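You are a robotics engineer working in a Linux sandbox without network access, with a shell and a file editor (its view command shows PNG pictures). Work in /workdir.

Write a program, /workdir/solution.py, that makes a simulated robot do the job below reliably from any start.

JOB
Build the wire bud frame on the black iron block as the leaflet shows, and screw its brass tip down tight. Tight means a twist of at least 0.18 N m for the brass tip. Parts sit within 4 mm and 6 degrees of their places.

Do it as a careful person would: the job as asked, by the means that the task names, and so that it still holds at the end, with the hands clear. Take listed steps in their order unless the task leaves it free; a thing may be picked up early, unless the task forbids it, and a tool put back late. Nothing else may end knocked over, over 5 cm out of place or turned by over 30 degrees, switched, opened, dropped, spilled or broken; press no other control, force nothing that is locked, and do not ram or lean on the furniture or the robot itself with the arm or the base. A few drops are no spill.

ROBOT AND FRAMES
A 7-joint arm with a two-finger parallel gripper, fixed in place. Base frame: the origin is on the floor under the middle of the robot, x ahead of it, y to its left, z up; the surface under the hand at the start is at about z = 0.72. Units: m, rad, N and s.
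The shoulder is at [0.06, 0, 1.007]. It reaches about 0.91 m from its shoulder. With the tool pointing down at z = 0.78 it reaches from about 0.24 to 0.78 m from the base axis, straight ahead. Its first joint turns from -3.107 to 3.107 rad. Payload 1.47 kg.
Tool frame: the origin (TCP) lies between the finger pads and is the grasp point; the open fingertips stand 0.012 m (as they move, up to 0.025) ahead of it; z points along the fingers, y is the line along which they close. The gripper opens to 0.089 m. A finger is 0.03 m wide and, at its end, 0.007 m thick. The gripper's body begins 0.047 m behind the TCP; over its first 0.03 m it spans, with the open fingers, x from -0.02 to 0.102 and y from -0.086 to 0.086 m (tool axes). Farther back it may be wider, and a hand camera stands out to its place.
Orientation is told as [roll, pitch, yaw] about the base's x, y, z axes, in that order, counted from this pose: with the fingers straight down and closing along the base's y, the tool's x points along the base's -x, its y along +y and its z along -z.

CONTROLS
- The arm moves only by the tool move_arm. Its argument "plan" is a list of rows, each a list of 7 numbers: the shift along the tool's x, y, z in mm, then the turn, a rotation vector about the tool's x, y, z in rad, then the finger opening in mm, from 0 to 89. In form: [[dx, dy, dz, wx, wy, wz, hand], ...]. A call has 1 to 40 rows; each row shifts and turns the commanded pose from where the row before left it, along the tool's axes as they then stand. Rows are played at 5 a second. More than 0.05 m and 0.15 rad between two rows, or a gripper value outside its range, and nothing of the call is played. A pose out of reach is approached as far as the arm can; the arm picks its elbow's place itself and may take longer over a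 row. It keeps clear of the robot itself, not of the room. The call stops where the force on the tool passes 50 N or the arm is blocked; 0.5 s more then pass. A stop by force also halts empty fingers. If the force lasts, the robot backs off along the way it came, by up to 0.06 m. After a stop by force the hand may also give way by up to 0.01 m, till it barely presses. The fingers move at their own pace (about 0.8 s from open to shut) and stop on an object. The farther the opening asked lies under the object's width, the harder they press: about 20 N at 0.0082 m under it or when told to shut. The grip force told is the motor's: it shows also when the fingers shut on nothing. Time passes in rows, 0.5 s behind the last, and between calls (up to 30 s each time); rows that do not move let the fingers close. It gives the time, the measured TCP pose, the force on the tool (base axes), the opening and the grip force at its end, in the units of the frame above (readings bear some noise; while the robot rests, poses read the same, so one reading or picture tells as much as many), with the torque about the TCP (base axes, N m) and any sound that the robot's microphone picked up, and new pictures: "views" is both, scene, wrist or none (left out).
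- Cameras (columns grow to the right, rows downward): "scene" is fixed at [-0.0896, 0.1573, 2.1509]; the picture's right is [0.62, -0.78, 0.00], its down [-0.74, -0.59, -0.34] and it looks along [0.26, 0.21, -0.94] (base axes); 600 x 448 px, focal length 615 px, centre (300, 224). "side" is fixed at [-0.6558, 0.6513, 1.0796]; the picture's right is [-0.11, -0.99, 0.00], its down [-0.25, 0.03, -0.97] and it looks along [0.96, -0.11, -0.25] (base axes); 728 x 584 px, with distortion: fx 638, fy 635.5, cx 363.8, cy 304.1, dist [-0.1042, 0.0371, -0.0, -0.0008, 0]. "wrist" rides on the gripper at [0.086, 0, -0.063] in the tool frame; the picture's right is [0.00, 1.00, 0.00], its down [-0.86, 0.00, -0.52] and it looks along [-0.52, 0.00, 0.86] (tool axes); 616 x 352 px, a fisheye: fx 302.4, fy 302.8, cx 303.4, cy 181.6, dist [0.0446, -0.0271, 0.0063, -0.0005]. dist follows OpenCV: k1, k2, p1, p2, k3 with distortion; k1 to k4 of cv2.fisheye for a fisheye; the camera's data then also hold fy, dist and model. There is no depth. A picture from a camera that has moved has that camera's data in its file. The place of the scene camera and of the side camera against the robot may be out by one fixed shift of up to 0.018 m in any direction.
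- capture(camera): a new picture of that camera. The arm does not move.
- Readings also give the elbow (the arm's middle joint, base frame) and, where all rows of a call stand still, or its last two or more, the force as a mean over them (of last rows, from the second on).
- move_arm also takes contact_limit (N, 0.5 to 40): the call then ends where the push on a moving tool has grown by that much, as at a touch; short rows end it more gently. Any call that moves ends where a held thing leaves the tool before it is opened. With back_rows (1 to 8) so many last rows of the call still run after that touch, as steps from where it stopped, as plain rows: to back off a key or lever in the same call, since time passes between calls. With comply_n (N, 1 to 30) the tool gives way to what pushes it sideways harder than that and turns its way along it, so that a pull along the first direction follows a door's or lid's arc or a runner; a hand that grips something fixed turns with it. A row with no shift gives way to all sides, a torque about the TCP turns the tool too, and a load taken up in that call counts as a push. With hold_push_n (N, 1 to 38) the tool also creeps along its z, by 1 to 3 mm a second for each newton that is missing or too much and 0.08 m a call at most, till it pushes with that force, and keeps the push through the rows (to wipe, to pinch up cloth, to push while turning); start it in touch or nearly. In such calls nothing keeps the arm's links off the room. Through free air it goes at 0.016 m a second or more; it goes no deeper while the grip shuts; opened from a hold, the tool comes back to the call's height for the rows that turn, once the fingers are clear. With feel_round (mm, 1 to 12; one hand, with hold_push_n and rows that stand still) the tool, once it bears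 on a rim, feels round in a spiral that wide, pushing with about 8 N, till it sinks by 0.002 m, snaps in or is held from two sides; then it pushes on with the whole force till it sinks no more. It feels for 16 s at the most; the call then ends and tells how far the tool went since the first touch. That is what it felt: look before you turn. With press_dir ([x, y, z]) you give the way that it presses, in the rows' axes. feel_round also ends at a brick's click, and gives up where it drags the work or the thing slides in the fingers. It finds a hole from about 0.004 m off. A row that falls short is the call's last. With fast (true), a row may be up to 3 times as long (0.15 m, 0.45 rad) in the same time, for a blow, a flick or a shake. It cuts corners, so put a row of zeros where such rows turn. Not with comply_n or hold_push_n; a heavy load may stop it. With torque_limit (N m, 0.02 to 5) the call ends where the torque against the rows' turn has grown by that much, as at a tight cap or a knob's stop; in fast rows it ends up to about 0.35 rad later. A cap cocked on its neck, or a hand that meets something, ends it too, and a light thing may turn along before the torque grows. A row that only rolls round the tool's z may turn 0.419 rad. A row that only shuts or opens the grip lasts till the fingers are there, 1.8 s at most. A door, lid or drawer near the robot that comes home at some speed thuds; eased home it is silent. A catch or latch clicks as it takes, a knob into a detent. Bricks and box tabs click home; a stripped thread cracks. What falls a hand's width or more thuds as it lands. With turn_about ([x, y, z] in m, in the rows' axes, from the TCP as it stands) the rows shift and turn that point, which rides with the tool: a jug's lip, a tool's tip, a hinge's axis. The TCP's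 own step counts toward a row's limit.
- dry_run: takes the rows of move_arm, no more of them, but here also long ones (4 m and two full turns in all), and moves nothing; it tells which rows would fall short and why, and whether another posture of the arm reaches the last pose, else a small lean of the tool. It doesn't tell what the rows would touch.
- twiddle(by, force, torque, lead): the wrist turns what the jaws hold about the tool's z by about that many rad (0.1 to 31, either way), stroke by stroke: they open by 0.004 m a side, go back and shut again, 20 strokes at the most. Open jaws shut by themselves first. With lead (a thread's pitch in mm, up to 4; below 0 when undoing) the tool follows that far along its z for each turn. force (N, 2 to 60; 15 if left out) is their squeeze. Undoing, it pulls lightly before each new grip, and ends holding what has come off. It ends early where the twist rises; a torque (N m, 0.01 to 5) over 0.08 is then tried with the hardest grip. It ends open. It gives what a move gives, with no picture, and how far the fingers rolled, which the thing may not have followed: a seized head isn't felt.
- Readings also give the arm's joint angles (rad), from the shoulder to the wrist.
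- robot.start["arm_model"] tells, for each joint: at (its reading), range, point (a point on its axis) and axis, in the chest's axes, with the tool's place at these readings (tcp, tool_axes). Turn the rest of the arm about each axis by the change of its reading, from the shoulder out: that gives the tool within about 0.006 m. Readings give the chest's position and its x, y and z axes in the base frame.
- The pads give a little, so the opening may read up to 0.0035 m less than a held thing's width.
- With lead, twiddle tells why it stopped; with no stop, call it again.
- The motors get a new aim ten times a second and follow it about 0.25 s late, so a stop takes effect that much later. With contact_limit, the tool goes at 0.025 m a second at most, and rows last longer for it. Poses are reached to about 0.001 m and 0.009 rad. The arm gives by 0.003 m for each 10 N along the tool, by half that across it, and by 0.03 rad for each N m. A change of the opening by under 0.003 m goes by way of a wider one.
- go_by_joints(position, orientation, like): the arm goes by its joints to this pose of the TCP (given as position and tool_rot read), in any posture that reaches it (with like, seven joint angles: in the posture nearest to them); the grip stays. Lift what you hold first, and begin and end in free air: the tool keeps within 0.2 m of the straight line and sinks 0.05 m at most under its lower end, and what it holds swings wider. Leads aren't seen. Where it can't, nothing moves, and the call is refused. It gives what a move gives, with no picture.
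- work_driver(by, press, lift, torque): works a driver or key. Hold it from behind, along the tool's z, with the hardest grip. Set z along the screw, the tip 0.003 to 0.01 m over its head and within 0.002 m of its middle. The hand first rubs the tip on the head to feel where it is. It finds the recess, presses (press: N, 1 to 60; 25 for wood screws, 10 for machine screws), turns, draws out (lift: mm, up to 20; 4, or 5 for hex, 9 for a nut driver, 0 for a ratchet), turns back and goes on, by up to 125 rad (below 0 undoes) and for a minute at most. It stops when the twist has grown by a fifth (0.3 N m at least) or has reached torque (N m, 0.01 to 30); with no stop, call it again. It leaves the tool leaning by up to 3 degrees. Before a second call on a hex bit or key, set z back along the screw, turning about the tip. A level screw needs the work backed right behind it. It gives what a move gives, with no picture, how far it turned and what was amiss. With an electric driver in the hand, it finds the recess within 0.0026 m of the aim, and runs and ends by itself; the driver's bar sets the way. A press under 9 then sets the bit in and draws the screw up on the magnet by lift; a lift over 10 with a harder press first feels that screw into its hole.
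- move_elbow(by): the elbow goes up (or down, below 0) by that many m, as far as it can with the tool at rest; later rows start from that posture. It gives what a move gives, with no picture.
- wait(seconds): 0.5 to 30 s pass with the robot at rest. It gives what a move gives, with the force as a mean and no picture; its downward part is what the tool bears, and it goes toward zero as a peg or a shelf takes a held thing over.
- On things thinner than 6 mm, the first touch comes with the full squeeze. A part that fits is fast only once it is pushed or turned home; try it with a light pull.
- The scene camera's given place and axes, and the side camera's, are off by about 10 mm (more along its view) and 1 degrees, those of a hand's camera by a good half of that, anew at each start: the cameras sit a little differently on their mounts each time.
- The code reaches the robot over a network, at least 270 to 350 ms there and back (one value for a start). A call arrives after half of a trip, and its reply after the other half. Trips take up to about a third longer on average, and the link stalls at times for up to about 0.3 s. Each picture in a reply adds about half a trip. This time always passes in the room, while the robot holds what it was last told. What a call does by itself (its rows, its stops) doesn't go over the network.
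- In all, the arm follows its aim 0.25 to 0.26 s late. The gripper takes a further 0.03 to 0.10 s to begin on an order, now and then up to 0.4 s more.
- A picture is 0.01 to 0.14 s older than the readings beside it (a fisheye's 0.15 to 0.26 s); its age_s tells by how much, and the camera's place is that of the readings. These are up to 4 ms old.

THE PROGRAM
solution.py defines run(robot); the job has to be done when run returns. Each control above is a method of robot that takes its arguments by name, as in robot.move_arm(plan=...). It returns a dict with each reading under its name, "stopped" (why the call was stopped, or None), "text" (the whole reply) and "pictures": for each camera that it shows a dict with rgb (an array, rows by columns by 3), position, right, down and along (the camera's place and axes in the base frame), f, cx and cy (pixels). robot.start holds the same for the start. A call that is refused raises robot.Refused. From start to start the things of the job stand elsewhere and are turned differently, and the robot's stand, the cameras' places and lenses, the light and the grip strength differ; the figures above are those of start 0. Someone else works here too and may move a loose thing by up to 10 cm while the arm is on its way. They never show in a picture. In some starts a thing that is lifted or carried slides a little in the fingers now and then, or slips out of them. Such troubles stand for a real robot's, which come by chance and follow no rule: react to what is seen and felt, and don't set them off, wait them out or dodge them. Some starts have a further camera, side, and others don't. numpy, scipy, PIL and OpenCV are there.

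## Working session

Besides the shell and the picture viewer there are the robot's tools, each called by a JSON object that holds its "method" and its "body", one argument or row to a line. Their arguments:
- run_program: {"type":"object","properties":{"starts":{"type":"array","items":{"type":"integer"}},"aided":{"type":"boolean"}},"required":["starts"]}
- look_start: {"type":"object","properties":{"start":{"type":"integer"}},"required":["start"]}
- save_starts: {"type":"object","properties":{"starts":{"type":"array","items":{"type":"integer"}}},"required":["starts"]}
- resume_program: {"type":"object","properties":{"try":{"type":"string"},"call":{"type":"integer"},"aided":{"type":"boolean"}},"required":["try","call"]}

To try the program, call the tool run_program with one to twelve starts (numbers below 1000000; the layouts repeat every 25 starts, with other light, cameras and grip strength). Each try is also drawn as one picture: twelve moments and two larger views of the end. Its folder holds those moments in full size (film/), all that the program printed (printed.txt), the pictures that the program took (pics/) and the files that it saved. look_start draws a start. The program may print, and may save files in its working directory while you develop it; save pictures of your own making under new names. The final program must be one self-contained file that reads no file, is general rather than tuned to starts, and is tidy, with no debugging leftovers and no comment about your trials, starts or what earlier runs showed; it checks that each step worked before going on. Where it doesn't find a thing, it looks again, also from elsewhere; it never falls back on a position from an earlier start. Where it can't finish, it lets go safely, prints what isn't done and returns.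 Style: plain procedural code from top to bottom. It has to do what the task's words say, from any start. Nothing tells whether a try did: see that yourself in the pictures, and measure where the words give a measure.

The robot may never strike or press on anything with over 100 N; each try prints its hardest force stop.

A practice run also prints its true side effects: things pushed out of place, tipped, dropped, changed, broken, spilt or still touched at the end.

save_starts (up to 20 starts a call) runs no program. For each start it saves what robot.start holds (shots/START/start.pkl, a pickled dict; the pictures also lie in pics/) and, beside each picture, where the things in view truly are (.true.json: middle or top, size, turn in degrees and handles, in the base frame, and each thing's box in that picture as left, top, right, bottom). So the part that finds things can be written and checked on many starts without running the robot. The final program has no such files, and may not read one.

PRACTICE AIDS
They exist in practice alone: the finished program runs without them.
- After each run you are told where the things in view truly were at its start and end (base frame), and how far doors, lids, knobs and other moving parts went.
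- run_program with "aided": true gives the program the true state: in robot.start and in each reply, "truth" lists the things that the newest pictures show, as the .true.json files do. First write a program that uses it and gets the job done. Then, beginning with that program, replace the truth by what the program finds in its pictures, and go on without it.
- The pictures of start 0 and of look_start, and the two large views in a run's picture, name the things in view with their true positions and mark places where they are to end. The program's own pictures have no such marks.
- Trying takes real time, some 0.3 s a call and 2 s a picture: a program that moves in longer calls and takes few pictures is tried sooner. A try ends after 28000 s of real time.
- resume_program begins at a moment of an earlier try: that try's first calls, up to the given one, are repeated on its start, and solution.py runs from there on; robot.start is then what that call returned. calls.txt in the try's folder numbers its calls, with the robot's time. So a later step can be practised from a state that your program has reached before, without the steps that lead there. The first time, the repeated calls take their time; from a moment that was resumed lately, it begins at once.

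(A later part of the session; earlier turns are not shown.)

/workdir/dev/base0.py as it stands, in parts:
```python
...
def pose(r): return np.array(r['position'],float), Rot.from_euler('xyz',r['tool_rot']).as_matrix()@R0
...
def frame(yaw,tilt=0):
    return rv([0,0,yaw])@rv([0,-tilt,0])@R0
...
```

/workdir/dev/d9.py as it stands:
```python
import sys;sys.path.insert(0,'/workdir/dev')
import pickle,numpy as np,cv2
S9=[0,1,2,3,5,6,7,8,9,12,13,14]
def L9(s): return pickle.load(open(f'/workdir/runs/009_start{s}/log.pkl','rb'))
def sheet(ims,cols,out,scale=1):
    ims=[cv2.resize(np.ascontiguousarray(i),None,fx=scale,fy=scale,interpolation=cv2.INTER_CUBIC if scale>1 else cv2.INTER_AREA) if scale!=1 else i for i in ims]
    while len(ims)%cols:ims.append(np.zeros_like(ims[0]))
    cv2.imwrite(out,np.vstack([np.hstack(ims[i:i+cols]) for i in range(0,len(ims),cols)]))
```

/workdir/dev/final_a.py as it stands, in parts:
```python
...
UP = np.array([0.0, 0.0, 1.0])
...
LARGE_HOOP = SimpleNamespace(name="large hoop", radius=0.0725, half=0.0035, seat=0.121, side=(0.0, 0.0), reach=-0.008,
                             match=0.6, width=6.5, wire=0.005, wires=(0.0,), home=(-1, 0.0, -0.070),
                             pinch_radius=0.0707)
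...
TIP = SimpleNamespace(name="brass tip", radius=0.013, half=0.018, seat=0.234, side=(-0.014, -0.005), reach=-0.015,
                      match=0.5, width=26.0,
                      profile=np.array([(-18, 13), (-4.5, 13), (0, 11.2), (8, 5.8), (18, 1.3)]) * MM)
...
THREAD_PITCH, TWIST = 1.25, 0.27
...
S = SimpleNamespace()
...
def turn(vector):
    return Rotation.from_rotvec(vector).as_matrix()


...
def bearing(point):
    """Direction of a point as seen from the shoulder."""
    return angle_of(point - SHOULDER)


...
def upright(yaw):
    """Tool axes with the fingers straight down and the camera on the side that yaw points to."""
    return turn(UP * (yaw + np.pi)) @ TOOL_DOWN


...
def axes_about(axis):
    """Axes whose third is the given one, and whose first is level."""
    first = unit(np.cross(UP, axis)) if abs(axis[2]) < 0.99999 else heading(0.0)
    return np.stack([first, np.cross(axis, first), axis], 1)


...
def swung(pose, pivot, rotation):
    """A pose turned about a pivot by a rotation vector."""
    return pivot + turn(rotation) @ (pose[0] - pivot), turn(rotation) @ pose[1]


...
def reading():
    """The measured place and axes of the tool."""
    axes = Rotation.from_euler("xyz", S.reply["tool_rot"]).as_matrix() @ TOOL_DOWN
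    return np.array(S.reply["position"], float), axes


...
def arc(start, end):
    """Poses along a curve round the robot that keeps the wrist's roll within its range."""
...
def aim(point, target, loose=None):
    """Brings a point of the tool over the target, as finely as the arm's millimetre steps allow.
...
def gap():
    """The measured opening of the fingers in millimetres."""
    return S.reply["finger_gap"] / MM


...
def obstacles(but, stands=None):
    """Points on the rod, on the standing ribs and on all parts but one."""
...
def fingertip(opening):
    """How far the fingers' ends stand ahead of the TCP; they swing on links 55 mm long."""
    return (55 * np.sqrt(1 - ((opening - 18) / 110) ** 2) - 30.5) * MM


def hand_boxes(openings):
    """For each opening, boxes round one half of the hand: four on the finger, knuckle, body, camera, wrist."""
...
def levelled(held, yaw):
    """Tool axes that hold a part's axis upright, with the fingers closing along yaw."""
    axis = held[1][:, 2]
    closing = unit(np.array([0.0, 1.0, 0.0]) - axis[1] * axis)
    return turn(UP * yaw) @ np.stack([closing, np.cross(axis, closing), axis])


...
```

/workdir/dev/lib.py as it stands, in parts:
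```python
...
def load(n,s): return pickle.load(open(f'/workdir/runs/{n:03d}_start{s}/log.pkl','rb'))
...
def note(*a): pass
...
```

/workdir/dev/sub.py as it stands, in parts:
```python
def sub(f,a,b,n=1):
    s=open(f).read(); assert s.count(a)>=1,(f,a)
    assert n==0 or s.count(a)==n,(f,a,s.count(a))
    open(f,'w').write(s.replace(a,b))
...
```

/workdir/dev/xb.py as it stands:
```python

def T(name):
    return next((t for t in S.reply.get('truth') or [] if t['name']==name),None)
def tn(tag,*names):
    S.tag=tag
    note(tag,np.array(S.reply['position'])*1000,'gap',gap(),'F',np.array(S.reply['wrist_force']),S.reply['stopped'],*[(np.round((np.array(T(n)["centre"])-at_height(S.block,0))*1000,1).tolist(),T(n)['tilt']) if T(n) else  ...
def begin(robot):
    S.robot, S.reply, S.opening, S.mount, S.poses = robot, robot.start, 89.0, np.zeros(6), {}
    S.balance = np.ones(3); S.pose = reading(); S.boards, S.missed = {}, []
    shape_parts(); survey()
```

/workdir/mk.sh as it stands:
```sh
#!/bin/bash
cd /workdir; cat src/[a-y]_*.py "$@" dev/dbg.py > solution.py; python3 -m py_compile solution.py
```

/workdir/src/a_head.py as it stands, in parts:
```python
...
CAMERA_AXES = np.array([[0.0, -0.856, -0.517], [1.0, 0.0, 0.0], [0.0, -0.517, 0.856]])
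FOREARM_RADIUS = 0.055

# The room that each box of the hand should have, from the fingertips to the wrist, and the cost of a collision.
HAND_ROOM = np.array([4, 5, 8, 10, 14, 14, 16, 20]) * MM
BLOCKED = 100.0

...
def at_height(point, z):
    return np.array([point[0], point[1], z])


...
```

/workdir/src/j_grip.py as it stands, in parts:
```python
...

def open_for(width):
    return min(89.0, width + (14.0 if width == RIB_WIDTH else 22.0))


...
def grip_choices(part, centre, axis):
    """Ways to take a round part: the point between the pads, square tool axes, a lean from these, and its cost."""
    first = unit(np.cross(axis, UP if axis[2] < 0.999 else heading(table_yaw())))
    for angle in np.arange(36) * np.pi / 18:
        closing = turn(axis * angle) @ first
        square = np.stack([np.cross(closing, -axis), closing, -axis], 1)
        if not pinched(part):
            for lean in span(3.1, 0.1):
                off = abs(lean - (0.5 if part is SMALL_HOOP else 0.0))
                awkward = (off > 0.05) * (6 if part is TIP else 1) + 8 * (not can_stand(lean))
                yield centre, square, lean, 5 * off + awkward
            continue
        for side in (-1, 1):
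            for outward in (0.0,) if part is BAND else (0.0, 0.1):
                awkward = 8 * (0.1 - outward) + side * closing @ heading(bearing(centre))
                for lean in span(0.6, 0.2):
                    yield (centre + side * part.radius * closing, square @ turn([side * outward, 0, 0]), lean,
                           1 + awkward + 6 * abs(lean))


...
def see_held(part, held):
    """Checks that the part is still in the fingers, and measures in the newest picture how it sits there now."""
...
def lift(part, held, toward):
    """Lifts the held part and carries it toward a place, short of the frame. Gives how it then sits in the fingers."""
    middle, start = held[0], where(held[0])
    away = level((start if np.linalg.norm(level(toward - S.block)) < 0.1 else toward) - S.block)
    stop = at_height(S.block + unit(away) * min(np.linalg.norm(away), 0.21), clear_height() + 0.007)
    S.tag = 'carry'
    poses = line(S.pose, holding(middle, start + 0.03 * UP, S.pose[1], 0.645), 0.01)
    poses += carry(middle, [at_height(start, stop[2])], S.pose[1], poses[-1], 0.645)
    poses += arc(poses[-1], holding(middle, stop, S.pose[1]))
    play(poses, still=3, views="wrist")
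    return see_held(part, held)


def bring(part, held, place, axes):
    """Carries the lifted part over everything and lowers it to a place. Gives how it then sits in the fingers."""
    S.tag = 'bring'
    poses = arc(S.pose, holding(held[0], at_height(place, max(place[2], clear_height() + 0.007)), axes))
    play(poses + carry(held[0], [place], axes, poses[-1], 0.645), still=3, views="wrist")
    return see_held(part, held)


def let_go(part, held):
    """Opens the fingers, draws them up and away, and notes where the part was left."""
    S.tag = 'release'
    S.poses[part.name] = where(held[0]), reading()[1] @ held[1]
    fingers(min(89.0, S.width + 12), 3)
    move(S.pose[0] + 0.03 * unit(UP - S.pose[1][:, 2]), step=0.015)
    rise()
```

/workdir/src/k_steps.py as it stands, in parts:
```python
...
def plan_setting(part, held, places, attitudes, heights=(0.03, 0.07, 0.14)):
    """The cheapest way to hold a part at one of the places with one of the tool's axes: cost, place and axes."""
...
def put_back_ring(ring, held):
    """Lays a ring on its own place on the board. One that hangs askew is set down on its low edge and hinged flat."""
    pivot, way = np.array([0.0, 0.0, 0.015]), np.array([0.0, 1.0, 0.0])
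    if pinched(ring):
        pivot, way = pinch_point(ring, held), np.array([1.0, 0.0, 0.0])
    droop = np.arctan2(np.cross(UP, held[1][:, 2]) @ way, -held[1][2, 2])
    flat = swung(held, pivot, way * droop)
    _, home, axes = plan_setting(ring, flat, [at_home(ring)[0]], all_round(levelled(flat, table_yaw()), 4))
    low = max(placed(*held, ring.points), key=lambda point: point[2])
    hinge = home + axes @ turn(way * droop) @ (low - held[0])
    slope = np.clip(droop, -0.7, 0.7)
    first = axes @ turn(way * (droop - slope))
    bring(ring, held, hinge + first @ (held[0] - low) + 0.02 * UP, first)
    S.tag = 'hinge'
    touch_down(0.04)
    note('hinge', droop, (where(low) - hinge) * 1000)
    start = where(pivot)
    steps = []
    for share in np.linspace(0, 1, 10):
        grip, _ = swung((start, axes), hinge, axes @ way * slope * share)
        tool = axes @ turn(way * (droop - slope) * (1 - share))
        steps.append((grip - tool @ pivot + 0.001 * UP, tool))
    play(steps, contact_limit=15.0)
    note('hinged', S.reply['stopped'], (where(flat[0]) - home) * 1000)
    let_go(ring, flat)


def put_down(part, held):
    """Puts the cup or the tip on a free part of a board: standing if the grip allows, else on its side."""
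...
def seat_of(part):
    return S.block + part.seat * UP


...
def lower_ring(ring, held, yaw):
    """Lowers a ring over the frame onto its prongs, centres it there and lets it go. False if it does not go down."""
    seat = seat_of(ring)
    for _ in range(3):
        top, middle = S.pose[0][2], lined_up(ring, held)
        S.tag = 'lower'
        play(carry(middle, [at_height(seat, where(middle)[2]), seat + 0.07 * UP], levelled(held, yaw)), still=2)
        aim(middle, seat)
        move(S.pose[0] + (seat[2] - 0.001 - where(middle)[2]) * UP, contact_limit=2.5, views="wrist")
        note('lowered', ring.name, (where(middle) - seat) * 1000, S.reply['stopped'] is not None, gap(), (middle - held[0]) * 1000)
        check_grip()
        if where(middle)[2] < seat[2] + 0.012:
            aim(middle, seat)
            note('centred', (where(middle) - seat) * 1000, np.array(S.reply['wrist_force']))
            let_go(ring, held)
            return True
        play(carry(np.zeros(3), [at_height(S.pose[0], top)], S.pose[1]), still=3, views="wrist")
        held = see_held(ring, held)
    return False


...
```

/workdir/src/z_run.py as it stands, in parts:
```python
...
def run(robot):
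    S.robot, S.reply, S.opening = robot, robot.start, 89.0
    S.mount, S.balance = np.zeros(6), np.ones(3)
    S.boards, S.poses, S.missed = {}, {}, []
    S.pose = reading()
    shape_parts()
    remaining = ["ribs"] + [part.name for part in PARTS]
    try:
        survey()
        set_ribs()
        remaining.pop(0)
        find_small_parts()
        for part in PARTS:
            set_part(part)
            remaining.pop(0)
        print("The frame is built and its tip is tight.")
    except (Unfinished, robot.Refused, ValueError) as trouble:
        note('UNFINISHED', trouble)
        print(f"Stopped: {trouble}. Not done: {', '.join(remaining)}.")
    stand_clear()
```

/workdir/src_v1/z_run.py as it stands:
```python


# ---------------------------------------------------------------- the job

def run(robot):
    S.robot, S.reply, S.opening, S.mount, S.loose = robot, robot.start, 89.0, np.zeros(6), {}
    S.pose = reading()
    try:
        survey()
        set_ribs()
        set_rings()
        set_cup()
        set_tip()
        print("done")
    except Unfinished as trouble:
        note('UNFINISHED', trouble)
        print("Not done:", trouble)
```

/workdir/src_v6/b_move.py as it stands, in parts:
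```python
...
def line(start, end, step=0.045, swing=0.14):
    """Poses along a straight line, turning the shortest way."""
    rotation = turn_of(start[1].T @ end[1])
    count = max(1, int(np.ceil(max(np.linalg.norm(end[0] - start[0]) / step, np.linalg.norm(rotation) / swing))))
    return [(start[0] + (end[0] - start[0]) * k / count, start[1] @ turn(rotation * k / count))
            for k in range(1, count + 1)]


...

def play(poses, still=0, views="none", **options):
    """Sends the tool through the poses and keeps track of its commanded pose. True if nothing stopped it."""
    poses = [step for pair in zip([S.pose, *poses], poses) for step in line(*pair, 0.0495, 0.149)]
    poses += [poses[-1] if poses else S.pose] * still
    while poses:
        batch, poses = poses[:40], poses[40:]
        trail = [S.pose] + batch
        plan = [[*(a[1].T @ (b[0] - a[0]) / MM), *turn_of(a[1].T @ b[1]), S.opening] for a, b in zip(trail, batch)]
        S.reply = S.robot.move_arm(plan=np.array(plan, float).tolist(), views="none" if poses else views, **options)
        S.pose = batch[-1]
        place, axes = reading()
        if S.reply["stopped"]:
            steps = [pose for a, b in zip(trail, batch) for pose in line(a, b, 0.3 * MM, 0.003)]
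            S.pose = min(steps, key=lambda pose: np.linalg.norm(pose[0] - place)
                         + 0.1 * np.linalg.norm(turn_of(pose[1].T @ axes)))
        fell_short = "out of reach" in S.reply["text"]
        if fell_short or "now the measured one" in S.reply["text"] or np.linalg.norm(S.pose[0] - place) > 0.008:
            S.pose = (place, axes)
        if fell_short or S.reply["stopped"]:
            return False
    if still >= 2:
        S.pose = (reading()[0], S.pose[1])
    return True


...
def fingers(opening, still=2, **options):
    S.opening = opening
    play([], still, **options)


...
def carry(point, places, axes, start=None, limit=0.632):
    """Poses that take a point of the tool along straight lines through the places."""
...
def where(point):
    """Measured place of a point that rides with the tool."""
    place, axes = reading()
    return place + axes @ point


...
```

{"method": "run_program", "body": {
  "starts": [263,0],
  "aided": true
}}

```text
start 263: the program ran to its end; ended at 377 s after 144 calls; force stops 0; side effects: none; picture: runs/043_start263/film.png
truly, at the start (base frame, m): iron block middle [0.698, -0.005, 0.848], turned -90.0 degrees; wire rib middle [0.649, 0.165, 0.846], turned 0.0 degrees; wire rib middle [0.649, 0.207, 0.846], turned 0.0 degrees; wire rib middle [0.649, 0.249, 0.846], turned 0.0 degrees; wire rib middle [0.649, 0.291, 0.846], turned 0.0 degrees; wire rib middle [0.671, -0.118, 0.846], turned 0.0 degrees; wire rib middle [0.671, -0.16, 0.846], turned 0.0 degrees; wire rib middle [0.671, -0.202, 0.846], turned 0.0 degrees; wire rib middle [0.671, -0.244, 0.846], turned 0.0 degrees; woven wire band middle [0.658, 0.409, 0.74], turned -90.0 degrees; large twisted hoop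 middle [0.679, -0.36, 0.744], turned -90.0 degrees; small twisted hoop middle [0.658, 0.409, 0.744], turned -90.0 degrees; crown cup middle [0.772, -0.214, 0.74], turned 102.0 degrees; brass tip middle [0.564, -0.352, 0.738], turned 146.0 degrees; parts board middle [0.657, 0.319, 0.733], turned -90.0 degrees; long piece of binding wire middle [0.809, 0.145, 0.721]
truly, at the end (base frame, m): iron block middle [0.698, -0.005, 0.848], turned -90.0 degrees; wire rib middle [0.649, 0.165, 0.846], turned 0.0 degrees; wire rib middle [0.649, 0.207, 0.846], turned 0.0 degrees; wire rib middle [0.649, 0.249, 0.846], turned 0.0 degrees; wire rib middle [0.649, 0.291, 0.846], turned 0.0 degrees; wire rib middle [0.671, -0.115, 0.846], turned 0.0 degrees; wire rib middle [0.671, -0.157, 0.846], turned 0.0 degrees; wire rib middle [0.671, -0.199, 0.846], turned 0.0 degrees; wire rib middle [0.671, -0.241, 0.846], turned 0.0 degrees; woven wire band middle [0.658, 0.409, 0.74], turned -90.0 degrees; large twisted hoop middle [0.646, -0.35, 0.738], turned -88.0 degrees; small twisted hoop middle [0.658, 0.409, 0.744], turned -90.0 degrees; crown cup middle [0.772, -0.214, 0.74], turned 102.0 degrees; brass tip middle [0.544, -0.353, 0.738], turned 152.0 degrees; parts board middle [0.679, -0.28, 0.733], turned -90.0 degrees; wire S-hook middle [0.85, -0.34, 0.722], turned 75.0 degrees

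start 0: the program ran to its end; ended at 394 s after 155 calls; force stops 0; side effects: none; picture: runs/043_start0/film.png
truly, at the start (base frame, m): iron block middle [0.286, 0.505, 0.848], turned -48.0 degrees; wire rib middle [0.159, 0.568, 0.846], turned 44.0 degrees; wire rib middle [0.13, 0.598, 0.846], turned 44.0 degrees; wire rib middle [0.101, 0.629, 0.846], turned 44.0 degrees; wire rib middle [0.072, 0.659, 0.846], turned 44.0 degrees; wire rib middle [0.346, 0.391, 0.846], turned 45.0 degrees; wire rib middle [0.375, 0.362, 0.846], turned 45.0 degrees; wire rib middle [0.405, 0.332, 0.846], turned 45.0 degrees; wire rib middle [0.435, 0.302, 0.846], turned 45.0 degrees; woven wire band middle [-0.003, 0.749, 0.74], turned -46.0 degrees; large twisted hoop middle [0.523, 0.225, 0.744], turned -45.0 degrees; small twisted hoop middle [-0.003, 0.749, 0.744], turned -46.0 degrees; crown cup middle [0.666, 0.132, 0.731], turned 139.0 degrees; brass tip middle [0.415, 0.17, 0.742], turned -37.0 degrees; parts board middle [0.059, 0.684, 0.733], turned -46.0 degrees; long piece of binding wire middle [0.257, 0.674, 0.721]
truly, at the end (base frame, m): iron block middle [0.286, 0.505, 0.848], turned -48.0 degrees; wire rib middle [0.159, 0.568, 0.846], turned 44.0 degrees; wire rib middle [0.13, 0.598, 0.846], turned 44.0 degrees; wire rib middle [0.101, 0.629, 0.846], turned 44.0 degrees; wire rib middle [0.072, 0.659, 0.846], turned 44.0 degrees; wire rib middle [0.344, 0.393, 0.846], turned 45.0 degrees; wire rib middle [0.374, 0.363, 0.846], turned 45.0 degrees; wire rib middle [0.404, 0.334, 0.846], turned 45.0 degrees; wire rib middle [0.433, 0.304, 0.846], turned 45.0 degrees; woven wire band middle [-0.003, 0.749, 0.74], turned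 -46.0 degrees; large twisted hoop middle [0.503, 0.208, 0.743], turned -45.0 degrees; small twisted hoop middle [-0.003, 0.749, 0.744], turned -46.0 degrees; crown cup middle [0.666, 0.132, 0.731], turned 139.0 degrees; brass tip middle [0.409, 0.171, 0.738], turned -33.0 degrees; parts board middle [0.466, 0.282, 0.733], turned -45.0 degrees; wire S-hook middle [0.629, 0.36, 0.722], turned 120.0 degrees
```

```bash
cd /workdir && for s in 263 0; do grep -h "try\|Error" runs/043_start$s/notes.txt | cut -d' ' -f3- | sed 's/00\b//g'; echo; done
```

```text
0.1 0 0.008 open 0.0 F 18.9 gap 6.4 [0, 0, 8]
0.1 0 0.008 open 0.2 F 19.8 gap 6.4 [0, 0, 3]
0.1 0 0.008 open 1.2 F 19.5 gap 6.3 [0, 0, 5]
0.0 0 0.008 open 0.0 F 19.0 gap 6.6 [0, 0, 1]
0.0 0 0.008 open 0.2 F 19.0 gap 6.4 [0, 0, 1]
0.0 0 0.008 open 1.2 F 19.7 gap 6.5 [1, 1, 1]
-0.2 0 0.008 open 0.0 F 19.2 gap 6.7 [0, 0, 1]
-0.2 0 0.008 open 0.2 F 19.2 gap 6.2 [0, 1, 1]
-0.2 0 0.008 open 1.2 F 19.7 gap 6.2 [0, 1, 1]
0.1 0 0.004 open 0.0 F 19.5 gap 6.7 [1, 1, 3]
0.1 0 0.004 open 0.2 F 19.6 gap 6.2 [0, 0, 3]
0.1 0 0.004 open 1.2 F 19.2 gap 6.2 [0, 0, 2]
0.1 0 0.012 open 0.0 F 19.4 gap 6.6 [1, 1, 2]
0.1 0 0.012 open 0.2 F 19.4 gap 6.4 [1, 1, 2]
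0.1 0 0.012 open 1.2 F 19.7 gap 6.8 [9, 9]
0.1 0.2 0.009 open 0.0 F 19.3 gap 6.7 [11, 11]

0.1 0 0.008 open 0.0 F 19.3 gap 6.6 [0, 0, 1]
0.1 0 0.008 open 0.2 F 19.0 gap 6.3 [0, 0, 1]
0.1 0 0.008 open 1.2 F 19.5 gap 6.1 [0, 0, 1]
0.0 0 0.008 open 0.0 F 19.4 gap 6.3 [0, 0, 1]
0.0 0 0.008 open 0.2 F 19.5 gap 6.4 [0, 0, 0]
0.0 0 0.008 open 1.2 F 19.6 gap 6.5 [0, 0, 0]
-0.2 0 0.008 open 0.0 F 18.6 gap 6.6 [0, 0, 0]
-0.2 0 0.008 open 0.2 F 19.0 gap 6.5 [0, 0, 0]
-0.2 0 0.008 open 1.2 F 19.5 gap 6.3 [0, 0, 0]
0.1 0 0.004 open 0.0 F 19.7 gap 6.4 [0, 0, 1]
0.1 0 0.004 open 0.2 F 19.5 gap 6.3 [0, 1, 1]
0.1 0 0.004 open 1.2 F 19.1 gap 6.1 [0, 0, 1]
0.1 0 0.012 open 0.0 F 19.0 gap 6.2 [0, 0, 1]
0.1 0 0.012 open 0.2 F 19.4 gap 6.4 [0, 0, 1]
0.1 0 0.012 open 1.2 F 19.0 gap 6.0 [0, 0, 1]
0.1 0.2 0.009 open 0.0 F 19.6 gap 6.4 [0, 0, 1]
0.1 0.2 0.009 open 0.2 F 19.0 gap 5.9 [10, 10]
```

```bash
cd /workdir && cat dev/lib.py | head -30; cat > /tmp/a.py <<'EOF'
exec(open('dev/lib.py').read())
import pickle
for st in (263,258,260):
    L=pickle.load(open(f'runs/042_start{st}/log.pkl','rb'))
    i=[k for k,x in enumerate(L) if x['tag']=='carry'][1]
    vars(S).update(L[i]['state']); S.reply=L[i]
    P=LARGE_HOOP
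    for outward in (0.1,0.05,0.0,-0.1):
      for side in (1,-1):
        square=upright(0.0); axes=square@turn([side*outward,0,0])
        place=side*P.radius*square[:,1]-(fingertip(6.5)-0.008)*axes[:,2]
        held=((-place)@axes, axes_about(axes.T@UP))
        yaws=S.yaw+(np.arange(8)+0.5)*np.pi/4
        cost,spot,ax=plan_setting(P,held,[seat_of(P)+0.008*UP],[levelled(held,y) for y in yaws],(0.03,))
        pl=seat_of(P)-ax@held[0]; pts=obstacles(P)
        local=(pts-pl)@ax; local[:,1]=abs(local[:,1]); rooms=[]
        for box in hand_boxes(np.array([18.5]))[0]:
            rooms.append(np.maximum(box[:3]-local,local-box[3:]).max(1).min()*1000)
        print(st,outward,side,round(cost,1),np.round(rooms))
EOF
python3 /tmp/a.py 2>&1 | grep -v setting
```

```text
import sys,time,glob,pickle;sys.path.insert(0,'/workdir/dev')
from d9 import *
for f in sorted(glob.glob('/workdir/src/*.py')):exec(compile(open(f).read(),f,'exec'))
np.set_printoptions(precision=2,suppress=True,linewidth=200)
def load(n,s): return pickle.load(open(f'/workdir/runs/{n:03d}_start{s}/log.pkl','rb'))
def rd(r): S.reply=r; return reading()
def tru(r,name,near=None):
    T=[t for t in (r.get('truth') or []) if t['name']==name]
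    if near is not None:T.sort(key=lambda t:np.linalg.norm(np.array(t['centre'][:2])-near[:2]))
    return T[0] if T else None
def bgr(p): return np.ascontiguousarray(p['rgb'][...,::-1])
def note(*a): pass
def pic(r): S.reply=r; return wrist_picture()
shape_parts(); S.balance=np.ones(3)
263 0.1 1 4.6 [ 7.  5.  8. 10.  9. 17. 31. 28.]
263 0.1 -1 4.4 [ 7.  5.  8. 10.  9. 17. 31. 28.]
263 0.05 1 5.9 [ 7.  5.  6.  8.  6. 15. 28. 24.]
263 0.05 -1 5.7 [ 7.  5.  6.  8.  6. 15. 28. 24.]
263 0.0 1 7.9 [ 7.  5.  4.  5.  3. 12. 26. 20.]
263 0.0 -1 7.7 [ 7.  5.  4.  5.  3. 12. 26. 19.]
263 -0.1 1 222.8 [ 6.  4.  1. -0. -4.  6. 22.  9.]
263 -0.1 -1 222.8 [ 6.  4.  1. -0. -4.  6. 22.  8.]
258 0.1 1 4.6 [ 7.  5.  8. 10.  9. 17. 31. 27.]
258 0.1 -1 4.8 [ 7.  5.  8. 10.  9. 17. 31. 27.]
258 0.05 1 5.8 [ 7.  5.  6.  8.  6. 15. 28. 23.]
258 0.05 -1 6.0 [ 7.  5.  6.  8.  6. 15. 28. 23.]
258 0.0 1 7.9 [ 7.  5.  4.  5.  3. 12. 26. 19.]
258 0.0 -1 8.0 [ 7.  5.  4.  5.  3. 12. 26. 20.]
258 -0.1 1 222.9 [ 6.  4.  1. -0. -4.  6. 22.  9.]
258 -0.1 -1 222.8 [ 6.  4.  1. -0. -4.  6. 22.  9.]
260 0.1 1 4.6 [ 7.  5.  8. 10.  9. 17. 31. 28.]
260 0.1 -1 4.6 [ 7.  5.  8. 10.  9. 17. 31. 27.]
260 0.05 1 5.8 [ 7.  5.  6.  8.  6. 15. 28. 25.]
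260 0.05 -1 5.8 [ 7.  5.  6.  8.  6. 15. 28. 23.]
260 0.0 1 7.9 [ 7.  5.  4.  5.  3. 12. 26. 20.]
260 0.0 -1 7.9 [ 7.  5.  4.  5.  3. 12. 26. 19.]
260 -0.1 1 222.8 [ 6.  4.  1. -0. -4.  6. 22.  9.]
260 -0.1 -1 223.0 [ 6.  4.  1. -0. -4.  6. 22.  9.]
```

```bash
cd /workdir && cat > /tmp/e.py <<'EOF'
exec(open('dev/sub.py').read())
sub('src/b_move.py', '''def play(poses, still=0, views="none", **options):
    """Sends the tool through the poses and keeps track of its commanded pose. True if nothing stopped it."""
    poses = [step for pair in zip([S.pose, *poses], poses) for step in line(*pair, 0.0495, 0.149)]
''', '''def play(poses, still=0, views="none", stride=BRISK, **options):
    """Sends the tool through the poses and keeps track of its commanded pose. True if nothing stopped it."""
    poses = [step for pair in zip([S.pose, *poses], poses) for step in line(*pair, stride, 0.149)]
''')
sub('src/a_head.py', '''FOREARM_RADIUS = 0.055
''', '''FOREARM_RADIUS = 0.055

# The longest step of the tool in one row: as a rule, and with a ring that a jolt would tip in the fingers.
BRISK, GENTLE = 0.0495, 0.0101
''')
sub('src/j_grip.py', '''def open_for(width):
''', '''def stride_with(part):
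    return GENTLE if part is LARGE_HOOP else BRISK


def open_for(width):
''')
sub('src/j_grip.py', "awkward = 8 * (0.1 - outward) + side", "awkward = 8 * abs(S.rim_lean - outward) + side")
sub('src/j_grip.py', '''    play(poses, still=3, views="wrist")
    return see_held(part, held)''', '''    play(poses, still=3, views="wrist", stride=stride_with(part))
    return see_held(part, held)''')
sub('src/j_grip.py', '''axes, poses[-1], 0.645), still=3, views="wrist")''', '''axes, poses[-1], 0.645), still=3, views="wrist", stride=stride_with(part))''')
sub('src/k_steps.py', '''        play(carry(middle, [at_height(seat, where(middle)[2]), seat + 0.07 * UP], levelled(held, yaw)), still=2)
''', '''        way = [at_height(seat, where(middle)[2]), seat + 0.07 * UP]
        play(carry(middle, way, levelled(held, yaw)), still=2, stride=stride_with(ring))
''')
sub('src/k_steps.py', '''        play(carry(np.zeros(3), [at_height(S.pose[0], top)], S.pose[1]), still=3, views="wrist")
''', '''        play(carry(np.zeros(3), [at_height(S.pose[0], top)], S.pose[1]), 3, "wrist", stride_with(ring))
''')
sub('src/k_steps.py', '''    let_go(ring, flat)
''', '''    let_go(ring, flat)
    if ring is LARGE_HOOP:
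        S.rim_lean = 0.0
''')
sub('src/k_steps.py', '''    """Lays a ring on its own place on the board. One that hangs askew is set down on its low edge and hinged flat."""
''', '''    """Lays a ring on its own place on the board. One that hangs askew is set down on its low edge and hinged flat.

    The large hoop is then pinched squarely, which holds it better but leaves the hand less room at the frame.
    """
''')
sub('src/z_run.py', "    S.boards, S.poses, S.missed = {}, {}, []\n", "    S.boards, S.poses, S.missed, S.rim_lean = {}, {}, [], 0.1\n")
sub('dev/xb.py', "S.boards, S.missed = {}, []", "S.boards, S.missed, S.rim_lean = {}, [], 0.1")
EOF
python3 /tmp/e.py && cat > dev/x20.py <<'EOF'

_survey = survey
def survey():
    _survey()
    if S.block[0] < 0.69: S.rim_lean = 0.0
EOF
./mk.sh src/z_run.py dev/x20.py
```

```text
(no output)
```

{"method": "run_program", "body": {
  "starts": [263,0,11,210]
}}

```text
start 263: the program ran to its end; ended at 948 s after 261 calls; force stops 0; side effects: none; picture: runs/044_start263/film.png
truly, at the start (base frame, m): iron block middle [0.698, -0.005, 0.848], turned -90.0 degrees; wire rib middle [0.649, 0.165, 0.846], turned 0.0 degrees; wire rib middle [0.649, 0.207, 0.846], turned 0.0 degrees; wire rib middle [0.649, 0.249, 0.846], turned 0.0 degrees; wire rib middle [0.649, 0.291, 0.846], turned 0.0 degrees; wire rib middle [0.671, -0.118, 0.846], turned 0.0 degrees; wire rib middle [0.671, -0.16, 0.846], turned 0.0 degrees; wire rib middle [0.671, -0.202, 0.846], turned 0.0 degrees; wire rib middle [0.671, -0.244, 0.846], turned 0.0 degrees; woven wire band middle [0.658, 0.409, 0.74], turned -90.0 degrees; large twisted hoop middle [0.679, -0.36, 0.744], turned -90.0 degrees; small twisted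 hoop middle [0.658, 0.409, 0.744], turned -90.0 degrees; crown cup middle [0.772, -0.214, 0.74], turned 102.0 degrees; brass tip middle [0.564, -0.352, 0.738], turned 146.0 degrees; parts board middle [0.657, 0.319, 0.733], turned -90.0 degrees; long piece of binding wire middle [0.809, 0.145, 0.721]
truly, at the end (base frame, m): iron block middle [0.698, -0.005, 0.848], turned -90.0 degrees; wire rib middle [0.753, -0.007, 0.843], turned -1.0 degrees; wire rib middle [0.736, 0.036, 0.843], turned 45.0 degrees; wire rib middle [0.7, 0.05, 0.843], turned 90.0 degrees; wire rib middle [0.661, 0.036, 0.843], turned 135.0 degrees; wire rib middle [0.736, -0.045, 0.843], turned -45.0 degrees; wire rib middle [0.697, -0.06, 0.843], turned -90.0 degrees; wire rib middle [0.66, -0.045, 0.843], turned -135.0 degrees; wire rib middle [0.643, -0.004, 0.843], turned 179.0 degrees; woven wire band middle [0.698, -0.005, 0.813], turned -112.0 degrees; large twisted hoop middle [0.699, -0.004, 0.871], turned -104.0 degrees; small twisted hoop middle [0.698, -0.003, 0.916], turned -128.0 degrees; crown cup middle [0.697, -0.005, 0.955], turned 101.0 degrees; brass tip middle [0.698, -0.005, 0.984], turned 74.0 degrees; leaflet middle [0.937, 0.05, 0.853], turned -89.0 degrees
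truly, parts that move: straight wire end tip turns from 0 (shut) to 178 (open) degrees: -0 at the start, -0 to -0 on the way, -0 at the end
Stopped: the brass tip does not tighten. Not done: brass tip.

start 0: the program ran to its end; ended at 919 s after 301 calls; force stops 0; side effects: none; picture: runs/044_start0/film.png
truly, at the start (base frame, m): iron block middle [0.286, 0.505, 0.848], turned -48.0 degrees; wire rib middle [0.159, 0.568, 0.846], turned 44.0 degrees; wire rib middle [0.13, 0.598, 0.846], turned 44.0 degrees; wire rib middle [0.101, 0.629, 0.846], turned 44.0 degrees; wire rib middle [0.072, 0.659, 0.846], turned 44.0 degrees; wire rib middle [0.346, 0.391, 0.846], turned 45.0 degrees; wire rib middle [0.375, 0.362, 0.846], turned 45.0 degrees; wire rib middle [0.405, 0.332, 0.846], turned 45.0 degrees; wire rib middle [0.435, 0.302, 0.846], turned 45.0 degrees; woven wire band middle [-0.003, 0.749, 0.74], turned -46.0 degrees; large twisted hoop middle [0.523, 0.225, 0.744], turned -45.0 degrees; small twisted hoop middle [-0.003, 0.749, 0.744], turned -46.0 degrees; crown cup middle [0.666, 0.132, 0.731], turned 139.0 degrees; brass tip middle [0.415, 0.17, 0.742], turned -37.0 degrees; parts board middle [0.059, 0.684, 0.733], turned -46.0 degrees; long piece of binding wire middle [0.257, 0.674, 0.721]
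truly, at the end (base frame, m): iron block middle [0.286, 0.505, 0.848], turned -48.0 degrees; wire rib middle [0.289, 0.56, 0.843], turned 87.0 degrees; wire rib middle [0.249, 0.546, 0.843], turned 132.0 degrees; wire rib middle [0.23, 0.508, 0.843], turned 177.0 degrees; wire rib middle [0.243, 0.47, 0.843], turned -138.0 degrees; wire rib middle [0.327, 0.542, 0.843], turned 42.0 degrees; wire rib middle [0.34, 0.502, 0.843], turned -3.0 degrees; wire rib middle [0.323, 0.464, 0.843], turned -48.0 degrees; wire rib middle [0.283, 0.45, 0.843], turned -93.0 degrees; woven wire band middle [0.285, 0.506, 0.813], turned -46.0 degrees; large twisted hoop middle [0.285, 0.506, 0.871], turned -15.0 degrees; small twisted hoop middle [0.286, 0.505, 0.916], turned -61.0 degrees; crown cup middle [0.286, 0.506, 0.955], turned 142.0 degrees; brass tip middle [0.286, 0.505, 0.984], turned 97.0 degrees; leaflet middle [0.42, 0.733, 0.853], turned -37.0 degrees
The frame is built and its tip is tight.

start 11: the program ran to its end; ended at 937 s after 277 calls; force stops 0; side effects: none; picture: runs/044_start11/film.png
truly, at the start (base frame, m): iron block middle [0.395, 0.419, 0.848], turned -38.0 degrees; wire rib middle [0.293, 0.514, 0.846], turned 45.0 degrees; wire rib middle [0.264, 0.544, 0.846], turned 45.0 degrees; wire rib middle [0.234, 0.574, 0.846], turned 45.0 degrees; wire rib middle [0.204, 0.603, 0.846], turned 45.0 degrees; wire rib middle [0.487, 0.321, 0.846], turned 45.0 degrees; wire rib middle [0.517, 0.291, 0.846], turned 45.0 degrees; wire rib middle [0.546, 0.261, 0.846], turned 45.0 degrees; wire rib middle [0.576, 0.231, 0.846], turned 45.0 degrees; woven wire band middle [0.127, 0.692, 0.74], turned -45.0 degrees; large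 twisted hoop middle [0.664, 0.155, 0.744], turned -45.0 degrees; small twisted hoop middle [0.127, 0.692, 0.744], turned -45.0 degrees; crown cup middle [0.721, 0.013, 0.731], turned 58.0 degrees; brass tip middle [0.66, 0.351, 0.738], turned -93.0 degrees; long piece of binding wire middle [0.399, 0.603, 0.721]; parts board middle [0.19, 0.629, 0.733], turned -45.0 degrees
truly, at the end (base frame, m): iron block middle [0.395, 0.419, 0.848], turned -38.0 degrees; wire rib middle [0.43, 0.462, 0.843], turned 52.0 degrees; wire rib middle [0.391, 0.474, 0.843], turned 97.0 degrees; wire rib middle [0.352, 0.454, 0.843], turned 142.0 degrees; wire rib middle [0.34, 0.415, 0.843], turned -173.0 degrees; wire rib middle [0.45, 0.424, 0.843], turned 7.0 degrees; wire rib middle [0.439, 0.386, 0.843], turned -38.0 degrees; wire rib middle [0.402, 0.364, 0.843], turned -83.0 degrees; wire rib middle [0.363, 0.375, 0.843], turned -128.0 degrees; woven wire band middle [0.395, 0.419, 0.813], turned -61.0 degrees; large twisted hoop middle [0.396, 0.419, 0.871], turned -51.0 degrees; small twisted hoop middle [0.395, 0.418, 0.916], turned -41.0 degrees; crown cup middle [0.395, 0.42, 0.955], turned 50.0 degrees; brass tip middle [0.395, 0.419, 0.984], turned 2.0 degrees; leaflet middle [0.571, 0.668, 0.853], turned -35.0 degrees
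truly, parts that move: straight wire end tip turns from 0 (shut) to 178 (open) degrees: -0 at the start, -0 to -0 on the way, -0 at the end
Stopped: the brass tip does not tighten. Not done: brass tip.

start 210: the program ran to its end; ended at 832 s after 271 calls; force stops 0; side effects: none; picture: runs/044_start210/film.png
truly, at the start (base frame, m): iron block middle [0.571, 0.017, 0.848], turned -16.0 degrees; wire rib middle [0.567, 0.16, 0.846], turned -2.0 degrees; wire rib middle [0.568, 0.202, 0.846], turned -2.0 degrees; wire rib middle [0.57, 0.244, 0.846], turned -2.0 degrees; wire rib middle [0.571, 0.286, 0.846], turned -2.0 degrees; wire rib middle [0.578, -0.142, 0.846], turned -2.0 degrees; wire rib middle [0.577, -0.184, 0.846], turned -2.0 degrees; wire rib middle [0.575, -0.226, 0.846], turned -2.0 degrees; wire rib middle [0.574, -0.268, 0.846], turned -2.0 degrees; woven wire band middle [0.584, 0.403, 0.74], turned -92.0 degrees; large twisted hoop middle [0.578, -0.385, 0.744], turned -92.0 degrees; small twisted hoop middle [0.584, 0.403, 0.744], turned -92.0 degrees; crown cup middle [0.569, -0.511, 0.736], turned -64.0 degrees; brass tip middle [0.504, -0.181, 0.747], turned 171.0 degrees; parts board middle [0.581, -0.305, 0.733], turned -92.0 degrees; wire S-hook middle [0.76, -0.26, 0.722], turned 25.0 degrees
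truly, at the end (base frame, m): iron block middle [0.571, 0.017, 0.848], turned -16.0 degrees; wire rib middle [0.62, 0.042, 0.843], turned 29.0 degrees; wire rib middle [0.588, 0.069, 0.843], turned 74.0 degrees; wire rib middle [0.547, 0.066, 0.843], turned 119.0 degrees; wire rib middle [0.519, 0.034, 0.843], turned 165.0 degrees; wire rib middle [0.624, 0.002, 0.843], turned -16.0 degrees; wire rib middle [0.598, -0.03, 0.843], turned -61.0 degrees; wire rib middle [0.555, -0.036, 0.843], turned -106.0 degrees; wire rib middle [0.524, -0.012, 0.843], turned -151.0 degrees; woven wire band middle [0.573, 0.018, 0.813], turned -129.0 degrees; large twisted hoop middle [0.571, 0.017, 0.871], turned -74.0 degrees; small twisted hoop middle [0.571, 0.017, 0.916], turned -108.0 degrees; crown cup middle [0.571, 0.017, 0.955], turned -48.0 degrees; brass tip middle [0.571, 0.017, 0.984], turned 77.0 degrees; leaflet middle [0.863, 0.09, 0.853], turned -81.0 degrees
truly, parts that move: long hooked wire end middle turns from 0 (shut) to 178 (open) degrees: 0 at the start, 0 to 0 on the way, 0 at the end; long hooked wire end tip turns from 0 (shut) to 178 (open) degrees: 0 at the start, 0 to 0 on the way, 0 at the end
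A rib slipped out of the fingers.
The frame is built and its tip is tight.
```

```bash
cd /workdir && for s in 263 0 11 210; do echo == $s; grep -hE "(held|lowered|setting|onframe) large|held small|LOST|twiddle" runs/044_start$s/notes.txt | cut -c1-125; done; grep -h twiddle runs/044_start263/notes.txt | tail -1
```

```text
== 263
[165|443] held large hoop 0.779 0.779 moved [-0.62  1.46  1.93] [ 0.07 -0.73 -0.07] 6.600
[165|443] setting large hoop 4.450 [697.88  -4.53 878.7 ] roll 1.183
[166|450] held large hoop 0.717 0.717 moved [-0.12  1.32  0.26] [1.79 0.06 0.03] 6.600
[168|457] lowered large hoop [0.49 0.22 0.44] False 6.600 [ 0.35 -3.4  -0.24]
[173|468] onframe large hoop 0.710 [-0.31  0.24  0.2 ] 1.418
[185|503] held small hoop 0.598 0.598 moved [-0.37  0.35  3.22] [-0. -0. -0.] 76.800
[186|506] held small hoop 0.580 0.580 moved [ 2.17  0.   -3.03] [ 0. -0.  0.] 76.800
[257|732] twiddle ['chest axes: [[1.0, 0.0, 0.0], [0.0, 1.0, 0.0], [0.0, 0.0, 1.0]]', 'fingers rolled: 18.5', 'strokes: 7'] [
[258|792] twiddle ['chest axes: [[1.0, 0.0, 0.0], [0.0, 1.0, 0.0], [0.0, 0.0, 1.0]]', 'fingers rolled: 15.708', 'strokes: 6']
[259|858] twiddle ['chest axes: [[1.0, 0.0, 0.0], [0.0, 1.0, 0.0], [0.0, 0.0, 1.0]]', 'fingers rolled: 10.263', 'strokes: 7']
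[260|946] twiddle ['chest axes: [[1.0, 0.0, 0.0], [0.0, 1.0, 0.0], [0.0, 0.0, 1.0]]', 'fingers rolled: 15.289', 'strokes: 10'
== 0
[168|440] held large hoop 0.598 0.598 moved [-0.7   0.47  2.04] [ 0.25 -1.21 -0.  ] 6.500
[168|440] setting large hoop 9.954 [285.68 505.63 878.81] roll -1.594
[169|446] held large hoop 0.546 0.546 moved [ 0.91 -0.45 -1.18] [-1.52  0.64 -0.03] 6.500
[171|454] lowered large hoop [-0.21  0.43  0.43] True 6.500 [ 0.06  1.13 -0.04]
[176|468] onframe large hoop 0.699 [ 0.3   0.84 -1.47] 1.293
[187|502] held small hoop 0.585 0.585 moved [-1.68  0.23  3.45] [0. 0. 0.] 76.400
[188|505] held small hoop 0.505 0.505 moved [-0.07 -0.39  0.26] [ 0. -0.  0.] 76.400
[293|782] twiddle ['chest axes: [[1.0, 0.0, 0.0], [0.0, 1.0, 0.0], [0.0, 0.0, 1.0]]', 'fingers rolled: 18.5', 'strokes: 7'] [
[294|860] twiddle ['chest axes: [[1.0, 0.0, 0.0], [0.0, 1.0, 0.0], [0.0, 0.0, 1.0]]', 'fingers rolled: 15.656', 'strokes: 8']
[295|906] twiddle ['fingers rolled: 5.253', 'strokes: 5', 'stopped: the twist at the wrist rose to the torque asked for'] [28
== 11
[172|440] held large hoop 0.672 0.672 moved [-1.57  0.93  1.64] [-0.85  0.53  0.  ] 6.900
[172|440] setting large hoop 10.839 [395.03 419.09 878.51] roll -1.949
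[173|447] held large hoop 0.692 0.692 moved [-0.72 -1.2   1.03] [ 1.2   0.27 -0.02] 6.900
[177|457] lowered large hoop [-0.36 -2.22 -2.14] False 6.600 [ 1.91  0.65 -0.02]
[183|473] onframe large hoop 0.685 [ 0.9 -0.4  1.3] 0.725
[197|510] held small hoop 0.594 0.594 moved [0.06 0.18 1.8 ] [0. 0. 0.] 77.300
[198|513] held small hoop 0.553 0.553 moved [ 1.8   0.22 -2.99] [-0.  0. -0.] 77.300
[273|742] twiddle ['chest axes: [[1.0, 0.0, 0.0], [0.0, 1.0, 0.0], [0.0, 0.0, 1.0]]', 'fingers rolled: 18.326', 'strokes: 7']
[274|802] twiddle ['chest axes: [[1.0, 0.0, 0.0], [0.0, 1.0, 0.0], [0.0, 0.0, 1.0]]', 'fingers rolled: 15.708', 'strokes: 6']
[275|864] twiddle ['chest axes: [[1.0, 0.0, 0.0], [0.0, 1.0, 0.0], [0.0, 0.0, 1.0]]', 'fingers rolled: 8.395', 'strokes: 7'] 
[276|935] twiddle ['chest axes: [[1.0, 0.0, 0.0], [0.0, 1.0, 0.0], [0.0, 0.0, 1.0]]', 'fingers rolled: 16.755', 'strokes: 6']
== 210
[30|85] LOST stopped in row 11: the held thing left the tool; t [0.5747, -0.1468, 1.0906] []
[180|460] held large hoop 0.703 0.703 moved [-1.77  0.32  3.99] [ 2.02  0.76 -0.  ] 6.900
[180|460] setting large hoop 7.816 [571.27  17.09 879.23] roll -1.487
[181|466] held large hoop 0.677 0.677 moved [ 0.45 -0.53 -0.1 ] [-1.4  -2.58 -0.08] 6.900
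[183|473] lowered large hoop [-1.35  0.23 -1.62] False 6.900 [1.42 2.87 0.07]
[189|489] onframe large hoop 0.684 [-0.39  0.14 -0.11] 1.139
[203|524] held small hoop 0.593 0.593 moved [-1.81  0.38  3.29] [ 0. -0.  0.] 77.600
[204|527] held small hoop 0.585 0.585 moved [ 2.16 -0.04 -2.45] [-0.  0. -0.] 77.600
[264|740] twiddle ['chest axes: [[1.0, 0.0, 0.0], [0.0, 1.0, 0.0], [0.0, 0.0, 1.0]]', 'fingers rolled: 18.326', 'strokes: 7']
[265|817] twiddle ['fingers rolled: 14.835', 'strokes: 8', 'stopped: the twist at the wrist rose to the torque asked for'] [5
[260|946] twiddle ['chest axes: [[1.0, 0.0, 0.0], [0.0, 1.0, 0.0], [0.0, 0.0, 1.0]]', 'fingers rolled: 15.289', 'strokes: 10'] [697.9  -5.2 991.2]
```

```bash
cd /workdir && cat > /tmp/a.py <<'EOF'
exec(open('dev/lib.py').read())
for n,s in((44,263),(42,258)):
    L=load(n,s)
    t=np.array([x['ft_torque'] for x in L if x['tag'] in('over','stereo','search','check')]);print(t.mean(0)*100,t.std(0)*100)
    for x in L:
        if x['tag'] in('start','screw'): print(x['call'][0],x['grasp_force'],x['finger_gap'],x['ft_torque'],x['position'][2],x['joint angles'][6], x['stopped'] and x['stopped'][:30])
EOF
python3 /tmp/a.py; cat > dev/x21.py <<'EOF'

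def tz(n=4):
    v = []
    for _ in range(n):
        play([], 1); v.append(S.reply['ft_torque'][2])
    return round(float(np.mean(v)), 3)
def screw_down():
    fingers(TIP.width + 14)
    play(arc(S.pose, (at_height(S.block, S.pose[0][2]), upright(bearing(S.block)))), still=2)
    aim(np.zeros(3), S.block)
    for _ in range(4):
        S.reply = S.robot.twiddle(by=20.0, force=15.0, torque=0.08, lead=THREAD_PITCH)
        S.pose, S.opening = reading(), gap()
        note('twiddle', S.reply['text'].splitlines()[-3:], S.pose[0] * 1000, S.reply['joint angles'][6])
        if "rose" in S.reply["text"]: break
    for k in range(3):
        fingers(TIP.width + 14)
        play(arc(S.pose, (at_height(S.block, S.pose[0][2]), upright(bearing(S.block) + 1.0))), still=2)
        aim(np.zeros(3), S.block)
        fingers(0.0, 3, views='wrist'); out = [tz(), T('brass tip')['turn'] if 'turn' in T('brass tip') else T('brass tip')]
        if k == 0:
            for _ in range(14):
                play([swung(S.pose, S.pose[0], -a * UP) for a in (0.03, 0.06, 0.09, 0.12)], 1); out.append(tz())
        else:
            for lim in (0.18, 0.2, 0.22, 0.24, 0.26):
                ok = play([swung(S.pose, S.pose[0], -a * UP) for a in np.arange(1, 11) * (0.02 if k == 1 else 0.06)], torque_limit=lim)
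                out.append((lim, not ok, S.reply['ft_torque'][2], tz()))
                fingers(34.0, 2); fingers(0.0, 3)
        play([], 1, views='wrist')
        note('turns', S.reply['grasp_force'], out, T('brass tip').get('turn'), S.reply['position'])
EOF
./mk.sh dev/xb.py src/z_run.py dev/x21.py
```

```text
[ 0.02 -0.3   0.21] [1.86 1.91 1.92]
move_arm 19.7 0.0259 [0.02, 0.03, 0.04] 0.9992 2.215 None
move_arm 19.8 0.0259 [-0.03, -0.01, 0.02] 0.9993 2.215 stopped in row 8: the force on
move_arm 20.2 0.0259 [0.07, 0.14, 0.07] 0.9992 2.215 None
move_arm 0.0 0.0404 [0.0, 0.0, 0.02] 0.9994 2.215 None
move_arm 0.1 0.0404 [0.0, -0.03, 0.01] 0.9993 0.04 None
move_arm 0.1 0.0404 [-0.04, 0.01, -0.02] 0.9996 0.042 None
twiddle 0.0 0.0389 [0.03, -0.02, -0.01] 0.9961 2.676 None
twiddle 0.1 0.0395 [0.0, -0.02, 0.02] 0.9928 2.672 None
twiddle 0.0 0.04 [-0.03, -0.02, 0.02] 0.9916 -0.513 None
twiddle 0.0 0.0389 [0.02, -0.03, 0.01] 0.9912 1.065 None
move_arm 0.1 0.0389 [0.03, -0.01, -0.01] 1.1316 1.075 None
[ 0.25 -0.29 -0.3 ] [1.78 1.8  2.27]
move_arm 28.2 0.0256 [-0.04, 0.06, 0.03] 0.9994 2.19 None
move_arm 27.5 0.0256 [-0.01, -0.01, 0.04] 0.9994 2.19 stopped in row 3: the force on
move_arm 28.1 0.0256 [0.01, -0.01, 0.01] 0.9994 2.19 None
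move_arm 0.1 0.0401 [0.0, 0.03, -0.03] 0.9998 2.192 None
move_arm 0.0 0.0401 [-0.02, 0.01, 0.01] 0.9994 0.026 None
twiddle 0.1 0.0389 [0.01, 0.0, -0.01] 0.9963 2.728 None
twiddle 0.1 0.0389 [-0.03, 0.01, 0.0] 0.9928 1.168 the twist at the wrist rose to
```

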